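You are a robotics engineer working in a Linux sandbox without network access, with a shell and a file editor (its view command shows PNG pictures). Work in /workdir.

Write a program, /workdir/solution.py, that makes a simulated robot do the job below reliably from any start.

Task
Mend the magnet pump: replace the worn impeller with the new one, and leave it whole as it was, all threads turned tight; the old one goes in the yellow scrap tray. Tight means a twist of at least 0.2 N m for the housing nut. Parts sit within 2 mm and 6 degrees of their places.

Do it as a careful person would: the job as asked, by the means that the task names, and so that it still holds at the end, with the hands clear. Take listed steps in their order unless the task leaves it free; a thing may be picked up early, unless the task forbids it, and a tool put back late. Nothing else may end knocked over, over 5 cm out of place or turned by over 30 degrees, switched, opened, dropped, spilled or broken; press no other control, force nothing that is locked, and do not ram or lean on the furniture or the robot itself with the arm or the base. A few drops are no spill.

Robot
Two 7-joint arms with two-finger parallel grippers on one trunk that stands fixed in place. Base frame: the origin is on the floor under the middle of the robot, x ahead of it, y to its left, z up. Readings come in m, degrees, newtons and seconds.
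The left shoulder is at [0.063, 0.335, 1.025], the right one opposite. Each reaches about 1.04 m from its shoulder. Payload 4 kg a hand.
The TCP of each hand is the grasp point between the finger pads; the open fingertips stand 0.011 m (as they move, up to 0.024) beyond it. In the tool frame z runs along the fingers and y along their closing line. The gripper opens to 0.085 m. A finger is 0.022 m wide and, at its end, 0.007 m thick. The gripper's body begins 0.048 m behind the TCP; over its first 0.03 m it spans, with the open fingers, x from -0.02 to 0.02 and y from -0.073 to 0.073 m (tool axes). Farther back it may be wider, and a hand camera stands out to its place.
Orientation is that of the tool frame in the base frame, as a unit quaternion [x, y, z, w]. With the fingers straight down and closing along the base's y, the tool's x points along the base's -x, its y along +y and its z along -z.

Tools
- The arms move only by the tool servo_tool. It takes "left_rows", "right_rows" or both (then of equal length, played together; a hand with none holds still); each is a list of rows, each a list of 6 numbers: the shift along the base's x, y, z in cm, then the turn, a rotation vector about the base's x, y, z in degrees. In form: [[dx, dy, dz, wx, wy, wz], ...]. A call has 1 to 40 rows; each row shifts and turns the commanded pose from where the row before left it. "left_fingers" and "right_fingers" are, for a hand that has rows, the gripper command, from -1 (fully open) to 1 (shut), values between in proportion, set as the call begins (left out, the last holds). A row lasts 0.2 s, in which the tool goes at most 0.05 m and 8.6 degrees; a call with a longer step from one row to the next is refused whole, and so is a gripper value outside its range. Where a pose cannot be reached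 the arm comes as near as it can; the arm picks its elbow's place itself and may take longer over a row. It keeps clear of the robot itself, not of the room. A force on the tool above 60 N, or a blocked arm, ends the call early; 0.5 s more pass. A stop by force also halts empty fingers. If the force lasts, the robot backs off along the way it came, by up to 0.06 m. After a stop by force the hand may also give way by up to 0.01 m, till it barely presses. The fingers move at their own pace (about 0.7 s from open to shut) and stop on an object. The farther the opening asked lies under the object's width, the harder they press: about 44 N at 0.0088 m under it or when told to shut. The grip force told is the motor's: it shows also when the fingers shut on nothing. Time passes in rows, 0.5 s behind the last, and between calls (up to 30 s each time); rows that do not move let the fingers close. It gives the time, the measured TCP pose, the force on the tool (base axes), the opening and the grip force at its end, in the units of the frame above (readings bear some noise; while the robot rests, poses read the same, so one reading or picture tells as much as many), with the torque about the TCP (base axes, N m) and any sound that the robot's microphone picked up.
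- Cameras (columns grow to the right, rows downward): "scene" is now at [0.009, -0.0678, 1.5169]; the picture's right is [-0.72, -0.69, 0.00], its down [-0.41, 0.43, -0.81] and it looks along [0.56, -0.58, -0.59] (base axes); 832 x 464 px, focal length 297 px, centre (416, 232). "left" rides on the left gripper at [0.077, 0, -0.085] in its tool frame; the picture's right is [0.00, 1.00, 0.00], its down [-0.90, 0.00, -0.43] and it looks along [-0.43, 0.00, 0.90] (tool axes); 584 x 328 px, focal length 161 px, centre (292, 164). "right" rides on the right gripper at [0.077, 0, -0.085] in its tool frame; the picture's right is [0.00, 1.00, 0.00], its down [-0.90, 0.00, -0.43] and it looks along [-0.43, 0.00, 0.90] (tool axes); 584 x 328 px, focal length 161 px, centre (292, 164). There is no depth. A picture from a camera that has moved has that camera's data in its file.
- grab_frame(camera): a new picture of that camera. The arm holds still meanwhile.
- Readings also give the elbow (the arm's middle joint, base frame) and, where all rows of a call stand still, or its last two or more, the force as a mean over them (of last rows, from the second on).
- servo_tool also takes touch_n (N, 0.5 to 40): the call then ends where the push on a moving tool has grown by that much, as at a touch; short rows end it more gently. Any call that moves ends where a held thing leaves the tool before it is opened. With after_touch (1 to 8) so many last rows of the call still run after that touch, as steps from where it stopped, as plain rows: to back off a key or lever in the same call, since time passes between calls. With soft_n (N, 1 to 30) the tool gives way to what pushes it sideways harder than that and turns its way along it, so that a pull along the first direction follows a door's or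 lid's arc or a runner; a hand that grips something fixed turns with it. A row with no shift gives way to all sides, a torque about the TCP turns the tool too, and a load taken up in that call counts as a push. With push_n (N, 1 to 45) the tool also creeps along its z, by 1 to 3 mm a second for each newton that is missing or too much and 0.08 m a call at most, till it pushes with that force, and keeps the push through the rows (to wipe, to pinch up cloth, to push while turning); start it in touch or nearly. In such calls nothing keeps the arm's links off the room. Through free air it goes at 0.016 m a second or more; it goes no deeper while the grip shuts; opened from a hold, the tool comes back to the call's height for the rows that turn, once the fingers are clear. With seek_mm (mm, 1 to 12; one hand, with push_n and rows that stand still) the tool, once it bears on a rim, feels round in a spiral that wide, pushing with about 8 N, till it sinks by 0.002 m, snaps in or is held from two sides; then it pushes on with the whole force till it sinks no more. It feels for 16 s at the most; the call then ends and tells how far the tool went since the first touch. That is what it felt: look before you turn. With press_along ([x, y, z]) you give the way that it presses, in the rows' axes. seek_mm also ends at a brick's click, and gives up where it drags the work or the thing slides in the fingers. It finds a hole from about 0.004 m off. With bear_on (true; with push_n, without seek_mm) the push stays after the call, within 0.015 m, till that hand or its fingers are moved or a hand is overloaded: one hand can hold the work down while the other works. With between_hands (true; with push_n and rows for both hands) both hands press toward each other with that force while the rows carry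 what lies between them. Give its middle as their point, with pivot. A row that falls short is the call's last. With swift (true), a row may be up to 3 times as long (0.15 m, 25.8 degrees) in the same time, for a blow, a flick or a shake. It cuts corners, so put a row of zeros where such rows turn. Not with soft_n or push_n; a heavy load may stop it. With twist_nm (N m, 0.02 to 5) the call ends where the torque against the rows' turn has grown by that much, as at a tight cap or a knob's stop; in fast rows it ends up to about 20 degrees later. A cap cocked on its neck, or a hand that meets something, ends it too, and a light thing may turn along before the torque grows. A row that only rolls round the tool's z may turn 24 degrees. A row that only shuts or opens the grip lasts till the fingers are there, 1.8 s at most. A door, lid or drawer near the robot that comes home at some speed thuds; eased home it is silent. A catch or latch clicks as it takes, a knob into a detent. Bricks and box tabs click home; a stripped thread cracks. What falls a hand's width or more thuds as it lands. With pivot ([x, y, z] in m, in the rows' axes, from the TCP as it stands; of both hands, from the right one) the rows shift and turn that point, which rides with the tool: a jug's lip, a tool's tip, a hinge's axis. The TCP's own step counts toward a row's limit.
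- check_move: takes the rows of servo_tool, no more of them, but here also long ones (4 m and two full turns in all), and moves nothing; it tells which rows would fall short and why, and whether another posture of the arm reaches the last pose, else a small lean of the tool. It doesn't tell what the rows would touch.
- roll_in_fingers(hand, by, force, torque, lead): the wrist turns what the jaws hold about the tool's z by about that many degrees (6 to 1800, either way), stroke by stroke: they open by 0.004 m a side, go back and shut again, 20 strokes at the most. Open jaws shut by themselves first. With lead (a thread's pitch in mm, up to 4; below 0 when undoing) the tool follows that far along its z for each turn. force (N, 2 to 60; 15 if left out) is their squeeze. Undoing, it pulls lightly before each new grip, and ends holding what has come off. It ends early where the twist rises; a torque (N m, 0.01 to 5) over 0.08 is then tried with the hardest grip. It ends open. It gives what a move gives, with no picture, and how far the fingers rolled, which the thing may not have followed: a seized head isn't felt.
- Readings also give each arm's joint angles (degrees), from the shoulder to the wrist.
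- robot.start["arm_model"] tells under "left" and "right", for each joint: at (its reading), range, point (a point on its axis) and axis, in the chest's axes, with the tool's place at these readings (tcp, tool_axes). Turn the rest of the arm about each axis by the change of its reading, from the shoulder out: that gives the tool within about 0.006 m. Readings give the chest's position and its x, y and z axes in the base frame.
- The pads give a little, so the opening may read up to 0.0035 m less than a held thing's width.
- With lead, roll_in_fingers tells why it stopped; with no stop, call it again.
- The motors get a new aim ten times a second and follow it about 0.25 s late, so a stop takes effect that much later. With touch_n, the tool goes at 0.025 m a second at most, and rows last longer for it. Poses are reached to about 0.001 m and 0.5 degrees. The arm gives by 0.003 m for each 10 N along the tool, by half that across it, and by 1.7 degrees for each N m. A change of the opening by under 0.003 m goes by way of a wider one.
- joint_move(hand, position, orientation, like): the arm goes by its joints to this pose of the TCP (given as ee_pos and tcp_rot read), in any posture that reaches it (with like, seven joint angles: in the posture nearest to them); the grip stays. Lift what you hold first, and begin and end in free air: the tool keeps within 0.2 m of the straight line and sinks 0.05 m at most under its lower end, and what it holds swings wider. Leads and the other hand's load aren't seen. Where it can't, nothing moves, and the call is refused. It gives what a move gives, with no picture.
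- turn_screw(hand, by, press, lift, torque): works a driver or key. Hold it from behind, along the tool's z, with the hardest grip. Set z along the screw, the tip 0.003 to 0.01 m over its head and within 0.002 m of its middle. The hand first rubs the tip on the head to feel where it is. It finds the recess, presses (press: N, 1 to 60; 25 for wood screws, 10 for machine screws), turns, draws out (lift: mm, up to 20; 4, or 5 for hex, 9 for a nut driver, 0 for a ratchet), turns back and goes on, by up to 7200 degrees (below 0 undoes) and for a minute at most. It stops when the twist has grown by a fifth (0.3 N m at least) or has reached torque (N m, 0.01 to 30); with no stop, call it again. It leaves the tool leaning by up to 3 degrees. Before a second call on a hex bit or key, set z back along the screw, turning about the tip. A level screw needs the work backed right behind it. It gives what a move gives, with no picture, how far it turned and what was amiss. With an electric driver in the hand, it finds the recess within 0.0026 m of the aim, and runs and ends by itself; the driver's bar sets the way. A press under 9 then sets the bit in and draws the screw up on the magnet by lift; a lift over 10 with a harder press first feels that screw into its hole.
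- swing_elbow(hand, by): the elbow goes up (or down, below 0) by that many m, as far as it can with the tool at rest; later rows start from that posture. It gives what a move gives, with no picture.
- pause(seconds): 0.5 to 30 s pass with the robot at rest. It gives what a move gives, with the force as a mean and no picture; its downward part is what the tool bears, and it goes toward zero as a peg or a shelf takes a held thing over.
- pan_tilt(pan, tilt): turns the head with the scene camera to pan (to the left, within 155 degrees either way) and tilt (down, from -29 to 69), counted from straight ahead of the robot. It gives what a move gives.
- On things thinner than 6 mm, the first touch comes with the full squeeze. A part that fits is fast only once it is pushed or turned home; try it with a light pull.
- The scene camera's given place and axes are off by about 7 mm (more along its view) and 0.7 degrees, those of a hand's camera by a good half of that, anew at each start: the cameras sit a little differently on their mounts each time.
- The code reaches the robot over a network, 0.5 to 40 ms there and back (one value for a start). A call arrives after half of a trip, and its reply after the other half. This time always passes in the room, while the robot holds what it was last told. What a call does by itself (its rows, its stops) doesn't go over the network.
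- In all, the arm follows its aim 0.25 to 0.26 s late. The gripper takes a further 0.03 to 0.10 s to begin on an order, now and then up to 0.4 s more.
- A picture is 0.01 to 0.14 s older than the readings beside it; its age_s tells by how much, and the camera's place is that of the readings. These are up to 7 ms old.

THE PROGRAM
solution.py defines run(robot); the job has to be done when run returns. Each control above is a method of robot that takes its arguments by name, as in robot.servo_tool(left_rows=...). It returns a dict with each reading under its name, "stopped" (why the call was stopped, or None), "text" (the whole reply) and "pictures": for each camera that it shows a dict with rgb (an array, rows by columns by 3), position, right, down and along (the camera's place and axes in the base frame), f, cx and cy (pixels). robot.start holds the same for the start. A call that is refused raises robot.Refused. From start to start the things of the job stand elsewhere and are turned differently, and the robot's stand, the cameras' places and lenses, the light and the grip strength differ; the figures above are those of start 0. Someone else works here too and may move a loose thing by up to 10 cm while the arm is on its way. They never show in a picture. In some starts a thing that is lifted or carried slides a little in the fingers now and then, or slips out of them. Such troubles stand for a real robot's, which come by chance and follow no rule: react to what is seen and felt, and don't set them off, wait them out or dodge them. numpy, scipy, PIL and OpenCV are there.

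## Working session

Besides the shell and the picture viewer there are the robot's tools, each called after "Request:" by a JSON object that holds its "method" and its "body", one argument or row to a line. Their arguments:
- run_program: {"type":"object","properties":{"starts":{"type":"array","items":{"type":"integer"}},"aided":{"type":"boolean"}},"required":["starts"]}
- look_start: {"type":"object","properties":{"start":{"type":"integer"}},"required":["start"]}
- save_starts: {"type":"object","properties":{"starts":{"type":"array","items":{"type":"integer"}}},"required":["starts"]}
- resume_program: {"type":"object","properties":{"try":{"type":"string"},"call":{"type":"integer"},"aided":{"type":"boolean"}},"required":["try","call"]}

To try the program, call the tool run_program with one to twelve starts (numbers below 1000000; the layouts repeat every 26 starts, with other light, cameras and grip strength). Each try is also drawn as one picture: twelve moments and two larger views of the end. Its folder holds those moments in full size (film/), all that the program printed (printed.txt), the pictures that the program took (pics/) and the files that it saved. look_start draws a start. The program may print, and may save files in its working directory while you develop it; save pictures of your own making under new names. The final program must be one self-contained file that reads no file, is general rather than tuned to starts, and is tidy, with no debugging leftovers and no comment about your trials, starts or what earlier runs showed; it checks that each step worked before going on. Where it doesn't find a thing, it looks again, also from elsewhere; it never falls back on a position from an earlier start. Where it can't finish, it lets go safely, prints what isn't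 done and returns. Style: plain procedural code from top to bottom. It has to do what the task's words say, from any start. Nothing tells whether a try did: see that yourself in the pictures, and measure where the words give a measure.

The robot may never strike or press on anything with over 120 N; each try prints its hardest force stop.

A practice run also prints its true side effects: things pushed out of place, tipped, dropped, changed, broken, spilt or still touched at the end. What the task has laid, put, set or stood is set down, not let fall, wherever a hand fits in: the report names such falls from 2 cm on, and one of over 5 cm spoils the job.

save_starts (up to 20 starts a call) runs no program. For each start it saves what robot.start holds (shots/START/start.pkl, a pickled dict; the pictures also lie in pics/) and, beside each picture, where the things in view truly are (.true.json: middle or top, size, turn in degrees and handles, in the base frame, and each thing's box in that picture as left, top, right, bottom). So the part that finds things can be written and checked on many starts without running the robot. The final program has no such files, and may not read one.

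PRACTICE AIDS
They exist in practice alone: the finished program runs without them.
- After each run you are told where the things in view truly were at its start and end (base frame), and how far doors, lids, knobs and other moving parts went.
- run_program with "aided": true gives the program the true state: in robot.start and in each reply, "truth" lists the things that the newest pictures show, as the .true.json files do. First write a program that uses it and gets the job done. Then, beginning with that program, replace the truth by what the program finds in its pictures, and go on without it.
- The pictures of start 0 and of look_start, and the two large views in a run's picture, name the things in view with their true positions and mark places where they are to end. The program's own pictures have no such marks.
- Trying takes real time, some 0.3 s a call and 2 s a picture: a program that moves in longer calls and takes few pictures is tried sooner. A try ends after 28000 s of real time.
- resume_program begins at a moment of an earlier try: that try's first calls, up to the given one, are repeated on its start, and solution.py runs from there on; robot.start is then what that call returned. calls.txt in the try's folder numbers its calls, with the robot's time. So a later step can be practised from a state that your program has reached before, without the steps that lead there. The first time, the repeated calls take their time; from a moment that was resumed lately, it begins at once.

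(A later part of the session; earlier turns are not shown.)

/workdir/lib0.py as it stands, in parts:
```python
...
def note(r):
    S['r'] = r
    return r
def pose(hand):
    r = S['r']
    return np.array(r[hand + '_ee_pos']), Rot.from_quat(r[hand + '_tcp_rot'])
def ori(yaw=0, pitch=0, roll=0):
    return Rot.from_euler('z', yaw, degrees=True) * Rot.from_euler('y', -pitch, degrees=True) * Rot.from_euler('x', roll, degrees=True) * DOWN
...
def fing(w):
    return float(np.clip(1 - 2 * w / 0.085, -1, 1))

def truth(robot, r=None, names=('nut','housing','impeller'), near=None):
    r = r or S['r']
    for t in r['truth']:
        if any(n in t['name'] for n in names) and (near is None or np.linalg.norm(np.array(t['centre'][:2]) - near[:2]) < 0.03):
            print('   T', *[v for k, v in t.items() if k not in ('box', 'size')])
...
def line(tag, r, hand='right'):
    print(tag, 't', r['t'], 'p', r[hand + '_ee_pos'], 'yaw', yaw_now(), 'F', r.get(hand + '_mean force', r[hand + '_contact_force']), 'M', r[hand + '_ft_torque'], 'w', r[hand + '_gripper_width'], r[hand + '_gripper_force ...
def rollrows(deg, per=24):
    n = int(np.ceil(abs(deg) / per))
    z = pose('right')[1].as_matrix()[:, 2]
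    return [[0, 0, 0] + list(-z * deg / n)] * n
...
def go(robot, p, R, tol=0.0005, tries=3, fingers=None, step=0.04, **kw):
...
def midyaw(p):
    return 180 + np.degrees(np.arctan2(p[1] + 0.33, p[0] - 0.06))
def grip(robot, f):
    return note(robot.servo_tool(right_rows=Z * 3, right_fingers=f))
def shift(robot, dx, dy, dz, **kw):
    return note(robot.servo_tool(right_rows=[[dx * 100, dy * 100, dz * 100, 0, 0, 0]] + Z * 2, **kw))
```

```bash
cd /workdir; cat lib0.py > solution.py; cat >> solution.py <<'E'
def run(robot):
    note(robot.start) if 'right_ee_pos' in robot.start else note(robot.pause(seconds=0.5))
    h = 'right'
    C = np.array([0.71, -0.16, 0.0])
    N = np.array([0.56, -0.271, 0])
    go(robot, N + [0, 0, 0.86], ori(280), tries=0)
    go(robot, N + [0, 0, 0.766], ori(280), touch_n=5)
    line('grip', grip(robot, 1))
    go(robot, N + [0, 0, 0.87], ori(280), tries=0)
    P = C + [0.05 * np.cos(np.radians(-110)), 0.05 * np.sin(np.radians(-110)), 0]
    R = ori(midyaw(P) + 96)
    go(robot, P + [0, 0, 0.87], R, tries=0)
    robot.grab_frame(camera=h)
    for dx, dy in ((0.001, 0), (0, 0.002), (0.003, 0), (0, 0)):
        go(robot, P + [dx, dy, 0.85], R, tol=0.0004)
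        line('nut %s %s' % (dx, dy), go(robot, P + [dx, dy, 0.833], R, tries=0, touch_n=4, step=0.002))
        truth(robot, None, ('nut',), P)
        if dx or dy: go(robot, [*pose(h)[0][:2], 0.85], R, tries=0)
    line('press', shift(robot, 0, 0, -0.001))
    for k in range(16):
        r = note(robot.servo_tool(right_rows=Z * 2 + rollrows(-192), right_fingers=1 if k == 0 else fing(0.022), twist_nm=0.12))
        if k < 3 or k > 9 or r['stopped']: line('in%d' % k, r); truth(robot, None, ('nut',), P)
        if r['stopped']: break
        if k < 2:
            line('pull', shift(robot, 0, 0, 0.002)); shift(robot, 0, 0, -0.002)
        rows = Z * 2 + rollrows(192)
        rows[1] = [0, 0, -0.053, 0, 0, 0]
        note(robot.servo_tool(right_rows=rows, right_fingers=fing(0.035)))
    grip(robot, fing(0.035))
    go(robot, P + [0, 0, 0.832], ori(midyaw(P) + 60))
    line('hard', grip(robot, 1))
    for k in range(14):
        r = note(robot.servo_tool(right_rows=rollrows(-4, 2) + Z * 3))
        line('tight', r); truth(robot, None, ('nut',), P)
E
```

```text
(no output)
```

Request:
{"method": "resume_program", "body": {
  "try": "009_start3",
  "call": 144,
  "aided": true
}}

```text
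start 3: the program ran to its end; ended at 544 s after 79 calls; force stops 0; side effects: mp housing is still touched; mp nut2 is still touched; picture: runs/012_start3/film.png
truly, at the start (base frame, m): new impeller middle [0.714, -0.003, 0.747], turned 51.0 degrees; pump housing middle [0.702, -0.16, 0.813], turned -90.0 degrees; housing nut middle [0.76, -0.16, 0.805], turned -90.0 degrees; housing nut middle [0.693, -0.113, 0.805], turned -90.0 degrees; housing nut middle [0.693, -0.207, 0.805], turned -90.0 degrees; yellow scrap tray top [0.75, -0.35, 0.729], turned -90.0 degrees; crown ring middle [0.575, 0.2, 0.734], turned -90.0 degrees; tailing jaw middle [0.67, 0.205, 0.739], turned -90.0 degrees; line feeder middle [0.59, 0.307, 0.759], turned -90.0 degrees; drive shaft middle [0.59, 0.38, 0.799], turned -90.0 degrees; winch drum middle [0.805, 0.195, 0.765], turned -90.0 degrees; winch parts block middle [0.59, 0.39, 0.748], turned -90.0 degrees
truly, at the end (base frame, m): new impeller middle [0.714, -0.003, 0.747], turned 51.0 degrees; pump housing middle [0.702, -0.16, 0.813], turned -90.0 degrees; housing nut middle [0.561, -0.341, 0.739], turned -34.0 degrees; housing nut middle [0.561, -0.2, 0.739], turned -39.0 degrees; housing nut middle [0.693, -0.207, 0.805], turned -63.0 degrees; yellow scrap tray top [0.75, -0.35, 0.729], turned -90.0 degrees; scrap tray middle [0.75, -0.35, 0.74], turned -90.0 degrees; leaflet middle [0.946, -0.285, 0.858], turned -92.0 degrees; crown ring middle [0.575, 0.2, 0.734], turned -90.0 degrees; tailing jaw middle [0.67, 0.205, 0.739], turned -90.0 degrees; line feeder middle [0.59, 0.307, 0.759], turned -90.0 degrees; drive shaft middle [0.59, 0.38, 0.799], turned -90.0 degrees; winch drum middle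 [0.805, 0.195, 0.765], turned -90.0 degrees; winch parts block middle [0.59, 0.39, 0.748], turned -90.0 degrees
, 0.8314] yaw -112.8 F [0.25, -2.59, 0.45] M [-0.02, -0.01, 0.1] w 0.0239 43.5 j7 44.7 
   T housing nut [0.693, -0.207, 0.805] -38.0 0 [0.791, 0.82]
tight t 526.2 p [0.6926, -0.2072, 0.8314] yaw -116.6 F [0.05, -2.74, 0.26] M [-0.03, 0.03, 0.09] w 0.0239 44.2 j7 41.2 
   T housing nut [0.693, -0.207, 0.805] -42.0 0 [0.791, 0.82]
tight t 527.7 p [0.6926, -0.2072, 0.8314] yaw -120.8 F [0.33, -2.97, 0.2] M [0.03, -0.06, 0.15] w 0.0239 43.8 j7 37.5 
   T housing nut [0.693, -0.207, 0.805] -46.0 0 [0.791, 0.82]
tight t 529.2 p [0.6926, -0.2071, 0.8314] yaw -124.5 F [0.39, -2.91, 0.31] M [-0.02, -0.06, 0.15] w 0.0239 43.8 j7 34.2 
   T housing nut [0.693, -0.207, 0.805] -49.0 0 [0.791, 0.82]
tight t 530.8 p [0.6926, -0.2069, 0.8314] yaw -128.8 F [0.0, -1.3, 0.27] M [-0.04, -0.18, 0.2] w 0.0243 44.0 j7 30.2 
   T housing nut [0.693, -0.207, 0.805] -52.0 0 [0.791, 0.82]
tight t 532.3 p [0.6927, -0.2069, 0.8314] yaw -132.4 F [0.91, -0.44, 0.02] M [0.06, 0.04, 0.23] w 0.0243 44.3 j7 27.0 
   T housing nut [0.693, -0.207, 0.805] -56.0 0 [0.791, 0.82]
tight t 533.8 p [0.693, -0.2067, 0.8317] yaw -136.5 F [0.62, -0.42, 0.12] M [-0.02, 0.02, 0.33] w 0.0243 43.5 j7 23.4 
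   T housing nut [0.693, -0.207, 0.805] -59.0 0 [0.791, 0.82]
tight t 535.3 p [0.6929, -0.2068, 0.8316] yaw -140.5 F [-0.02, -0.57, 0.67] M [0.05, 0.02, 0.25] w 0.0243 43.5 j7 19.8 
   T housing nut [0.693, -0.207, 0.805] -62.0 0 [0.791, 0.82]
tight t 536.8 p [0.6924, -0.2072, 0.8315] yaw -143.8 F [-1.17, -1.69, 0.38] M [0.06, 0.02, 0.61] w 0.025 43.8 j7 16.8 
   T housing nut [0.693, -0.207, 0.805] -63.0 0 [0.791, 0.82]
tight t 538.4 p [0.6917, -0.2078, 0.8315] yaw -147.8 F [-3.52, -2.3, 0.8] M [0.02, 0.05, 0.53] w 0.025 43.8 j7 13.3 
   T housing nut [0.693, -0.207, 0.805] -63.0 0 [0.791, 0.82]
tight t 539.9 p [0.6918, -0.2075, 0.8319] yaw -152.5 F [-3.36, -2.08, 1.01] M [-0.06, -0.04, 0.28] w 0.025 44.2 j7 9.1 
   T housing nut [0.693, -0.207, 0.805] -63.0 0 [0.791, 0.82]
tight t 541.4 p [0.6923, -0.2072, 0.8321] yaw -156.5 F [-1.81, -2.07, 1.84] M [-0.09, -0.09, 0.04] w 0.025 43.2 j7 5.4 
   T housing nut [0.693, -0.207, 0.805] -63.0 0 [0.791, 0.82]
tight t 542.9 p [0.693, -0.207, 0.832] yaw -161.0 F [-1.02, -2.92, 3.0] M [0.09, 0.08, 0.18] w 0.025 44.0 j7 1.4 
   T housing nut [0.693, -0.207, 0.805] -63.0 0 [0.791, 0.82]
tight t 544.5 p [0.6932, -0.207, 0.832] yaw -165.1 F [2.39, -0.81, 1.69] M [0.05, -0.02, 0.01] w 0.0246 43.9 j7 -2.2 
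   T housing nut [0.693, -0.207, 0.805] -63.0 0 [0.791, 0.82]
```

```bash
cd /workdir; D=$(ls -d runs/* | tail -1); cat $D/printed.txt | cut -c1-220 | head -36
```

```text
grip t 396.9 p [0.56, -0.2713, 0.7658] yaw -79.8 F [-0.03, 0.13, 0.17] M [-0.03, 0.02, 0.0] w 0.0246 44.0 j7 50.2 
nut 0.001 0 t 404.9 p [0.6931, -0.2074, 0.8378] yaw -73.1 F [-0.3, -0.4, 0.4] M [0.01, -0.01, 0.04] w 0.0246 43.8 j7 72.2 : the force on the tool changed by as muc
   T housing nut [0.693, -0.207, 0.811] -27.0 0 [0.797, 0.826]
go[ 0.693 -0.207  0.85 ] t 405.6 p [0.6969, -0.2053, 0.8589] yaw -73.2 F [-0.1, 0.4, 3.6] M [-0.03, 0.02, -0.02] w 0.0246 43.8 j7 73.2 
nut 0 0.002 t 410.6 p [0.693, -0.2052, 0.8411] yaw -73.2 F [-1.2, -0.2, 0.9] M [0.01, -0.01, -0.02] w 0.0246 43.9 j7 72.5 : the force on the tool changed by as muc
   T housing nut [0.693, -0.205, 0.815] -27.0 1 [0.8, 0.829]
nut 0.003 0 t 416.2 p [0.6955, -0.2075, 0.8412] yaw -73.2 F [0.4, 0.4, 1.4] M [-0.03, 0.01, 0.02] w 0.0246 43.9 j7 73.0 : the force on the tool changed by as muc
   T housing nut [0.695, -0.207, 0.815] -27.0 1 [0.8, 0.829]
nut 0 0 t 421.9 p [0.6931, -0.2076, 0.8383] yaw -73.2 F [-0.9, -0.9, -1.4] M [-0.02, 0.05, 0.0] w 0.0246 43.3 j7 72.9 : the force on the tool changed by as muc
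   T housing nut [0.693, -0.207, 0.811] -27.0 0 [0.797, 0.826]
press t 423.1 p [0.6931, -0.2075, 0.8383] yaw -73.2 F [0.12, -2.22, 0.34] M [-0.04, 0.02, 0.04] w 0.0246 44.1 j7 72.8 
in0 t 426.6 p [0.6928, -0.2064, 0.8375] yaw 95.1 F [-0.3, -1.9, 0.5] M [0.11, 0.03, 0.01] w 0.024 44.1 j7 -70.0 
   T housing nut [0.693, -0.207, 0.811] 141.0 0 [0.796, 0.825]
pull t 427.8 p [0.6928, -0.2064, 0.8375] yaw 95.1 F [0.69, -0.42, -4.07] M [-0.01, 0.0, 0.02] w 0.024 44.1 j7 -70.0 
in1 t 436.2 p [0.6924, -0.2062, 0.8365] yaw 94.6 F [-2.9, -2.3, -0.2] M [-0.01, 0.09, 0.0] w 0.0244 10.5 j7 -68.5 
   T housing nut [0.693, -0.207, 0.81] -41.0 0 [0.796, 0.825]
pull t 437.4 p [0.6924, -0.2062, 0.8365] yaw 94.7 F [-2.09, -2.06, -2.74] M [0.0, 0.04, -0.02] w 0.0244 10.2 j7 -68.6 
in2 t 445.8 p [0.6926, -0.2075, 0.8345] yaw 94.8 F [-1.8, -2.4, 0.0] M [-0.03, -0.02, -0.01] w 0.025 10.6 j7 -68.0 
   T housing nut [0.693, -0.207, 0.81] 128.0 0 [0.795, 0.824]
in10 t 509.5 p [0.6926, -0.2081, 0.8309] yaw 94.5 F [-3.5, -4.0, -0.7] M [-0.09, 0.05, 0.03] w 0.025 11.2 j7 -67.2 
   T housing nut [0.693, -0.207, 0.806] 41.0 0 [0.791, 0.82]
in11 t 516.4 p [0.6937, -0.2071, 0.831] yaw -142.9 F [-0.1, 0.2, 0.7] M [-0.04, -0.03, -0.02] w 0.0245 11.9 j7 18.6 : the torque grew by the amount asked; th
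   T housing nut [0.693, -0.207, 0.805] -35.0 0 [0.791, 0.82]
hard t 523.1 p [0.6926, -0.2072, 0.8314] yaw -109.1 F [1.2, -0.12, -0.08] M [0.01, -0.01, -0.02] w 0.0239 43.6 j7 48.0 
tight t 524.6 p [0.6926, -0.2072, 0.8314] yaw -112.8 F [0.25, -2.59, 0.45] M [-0.02, -0.01, 0.1] w 0.0239 43.5 j7 44.7 
   T housing nut [0.693, -0.207, 0.805] -38.0 0 [0.791, 0.82]
tight t 526.2 p [0.6926, -0.2072, 0.8314] yaw -116.6 F [0.05, -2.74, 0.26] M [-0.03, 0.03, 0.09] w 0.0239 44.2 j7 41.2 
   T housing nut [0.693, -0.207, 0.805] -42.0 0 [0.791, 0.82]
tight t 527.7 p [0.6926, -0.2072, 0.8314] yaw -120.8 F [0.33, -2.97, 0.2] M [0.03, -0.06, 0.15] w 0.0239 43.8 j7 37.5 
   T housing nut [0.693, -0.207, 0.805] -46.0 0 [0.791, 0.82]
tight t 529.2 p [0.6926, -0.2071, 0.8314] yaw -124.5 F [0.39, -2.91, 0.31] M [-0.02, -0.06, 0.15] w 0.0239 43.8 j7 34.2 
   T housing nut [0.693, -0.207, 0.805] -49.0 0 [0.791, 0.82]
tight t 530.8 p [0.6926, -0.2069, 0.8314] yaw -128.8 F [0.0, -1.3, 0.27] M [-0.04, -0.18, 0.2] w 0.0243 44.0 j7 30.2 
   T housing nut [0.693, -0.207, 0.805] -52.0 0 [0.791, 0.82]
tight t 532.3 p [0.6927, -0.2069, 0.8314] yaw -132.4 F [0.91, -0.44, 0.02] M [0.06, 0.04, 0.23] w 0.0243 44.3 j7 27.0 
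   T housing nut [0.693, -0.207, 0.805] -56.0 0 [0.791, 0.82]
```

```bash
cd /workdir; cat > solution.py <<'E'
import numpy as np, pickle
from scipy.spatial.transform import Rotation as Rot
DOWN = Rot.from_quat([0, 1, 0, 0])
SH = np.array([0.06, -0.33, 1.025])
S = {}
def note(r):
    S['r'] = r
    return r
def midyaw(p):
    return 180 + np.degrees(np.arctan2(p[1] - SH[1], p[0] - SH[0]))
def attitude(yaw, lean=(0, 0)):
    return Rot.from_rotvec([lean[1], -lean[0], 0], degrees=True) * Rot.from_euler('z', yaw, degrees=True) * DOWN
def here():
    r = S['r']; p = np.array(r['right_ee_pos']); R = Rot.from_quat(r['right_tcp_rot'])
    z = R.as_matrix()[:, 2]
    lean = z[:2] / max(np.linalg.norm(z[:2]), 1e-9) * np.degrees(np.arccos(min(1, -z[2])))
    yaw = (attitude(0, lean).inv() * R).as_rotvec(degrees=True)[2] * -1
    m = midyaw(p)
    return p, m + (yaw - m + 180) % 360 - 180, lean
def lean_for(p, reach=0.72):
    u = (p - SH)[:2] / np.linalg.norm((p - SH)[:2])
    for a in np.arange(0, 50, 0.5):
        if np.linalg.norm(p - 0.3095 * attitude(0, u * a).as_matrix()[:, 2] - SH) <= reach: break
    return u * a
def go(robot, p, yaw, lean=None, **kw):
    p = np.array(p, float)
    lean = lean_for(p) if lean is None else np.array(lean, float)
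    p0, y0, l0 = here()
    n = int(max(1, np.ceil(np.linalg.norm(p - p0) / 0.045), np.ceil(np.hypot(yaw - y0, np.linalg.norm(lean - l0)) / 8)))
    Rs = [attitude(y0 + (yaw - y0) * t, l0 + (lean - l0) * t) for t in np.linspace(0, 1, n + 1)]
    rows = [list((p - p0) * 100 / n) + list((b * a.inv()).as_rotvec(degrees=True)) for a, b in zip(Rs, Rs[1:])] + [[0] * 6] * 2
    for i in range(0, len(rows), 40): r = note(robot.servo_tool(right_rows=rows[i:i + 40], **kw))
    if np.linalg.norm(here()[0] - p) > 0.003: print('short', p, here(), r['stopped'], r['text'][-400:])
def run(robot):
    note(robot.start)
    shots = []; T = {}
    def shot(tag, cam='right'):
        r = robot.grab_frame(camera=cam)
        v = dict(r['pictures'][cam]); v['tag'] = tag; v['tcp'] = S['r']['right_ee_pos']; v['rot'] = S['r']['right_tcp_rot']; v['width'] = S['r']['right_gripper_width']
        shots.append(v)
        for t in r['truth']: T[(t['name'], tuple(t.get('centre', t.get('top'))))] = t
    d = np.array([0.40, 0.40, 1.12]) - robot.start['left_ee_pos']
    note(robot.servo_tool(left_rows=[list(d * 10) + [0, 0, 0]] * 10))
    note(robot.pan_tilt(pan=-15, tilt=45))
    note(robot.joint_move(hand='right', position=[0.52, -0.55, 0.98], orientation=list(attitude(170).as_quat()), like=[-25, 30, 0, 80, 0, 70, 10]))
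    print(S['r']['t'], S['r']['right_joint angles'])
    shot('scene', 'scene')
    for x, y, a in ((0.52, -0.55, 0), (0.52, -0.27, 0), (0.52, 0, 0), (0.68, 0, 15), (0.68, -0.27, 15), (0.68, -0.55, 15)):
        go(robot, [x, y, 0.98], 180, (a, 0)); shot('survey')
    get = lambda n: [np.array(k[1]) for k in T if k[0] == n][-1]
    C = get('pump housing') * [1, 1, 0] + [0.008, 0, 0]
    m = midyaw(C)
    for dy, back, z, tilt in ((45, .03, .94, 0), (135, .03, .875, 0), (45, .03, .875, 0), (0, .06, .87, 28), (-45, .03, .875, 0), (-135, .03, .875, 0), (-120, -.01, .875, -25), (-45, .03, .94, 0)):
        u = np.array([np.cos(np.radians(m + dy)), np.sin(np.radians(m + dy)), 0])
        go(robot, C + back * u + [0, 0, z], m + dy, -tilt * u[:2] if tilt else None); shot('pump')
    I = get('new impeller') * [1, 1, 0]
    m = midyaw(I)
    go(robot, I * [1, 1, 0] + [-0.05, 0, 0.93], m - 30)
    for dy, back, z in ((-30, .05, .885), (30, .05, .885)):
        u = np.array([np.cos(np.radians(m + dy)), np.sin(np.radians(m + dy)), 0])
        go(robot, I + back * u + [0, 0, z], m + dy); shot('impeller')
    print({k: t['yaw'] for k, t in T.items() if k[0] in ('leaflet', 'new impeller', 'yellow scrap tray')})
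    pickle.dump((shots, list(T.values())), open('shots.pkl', 'wb'))
E
```

```text
(no output)
```

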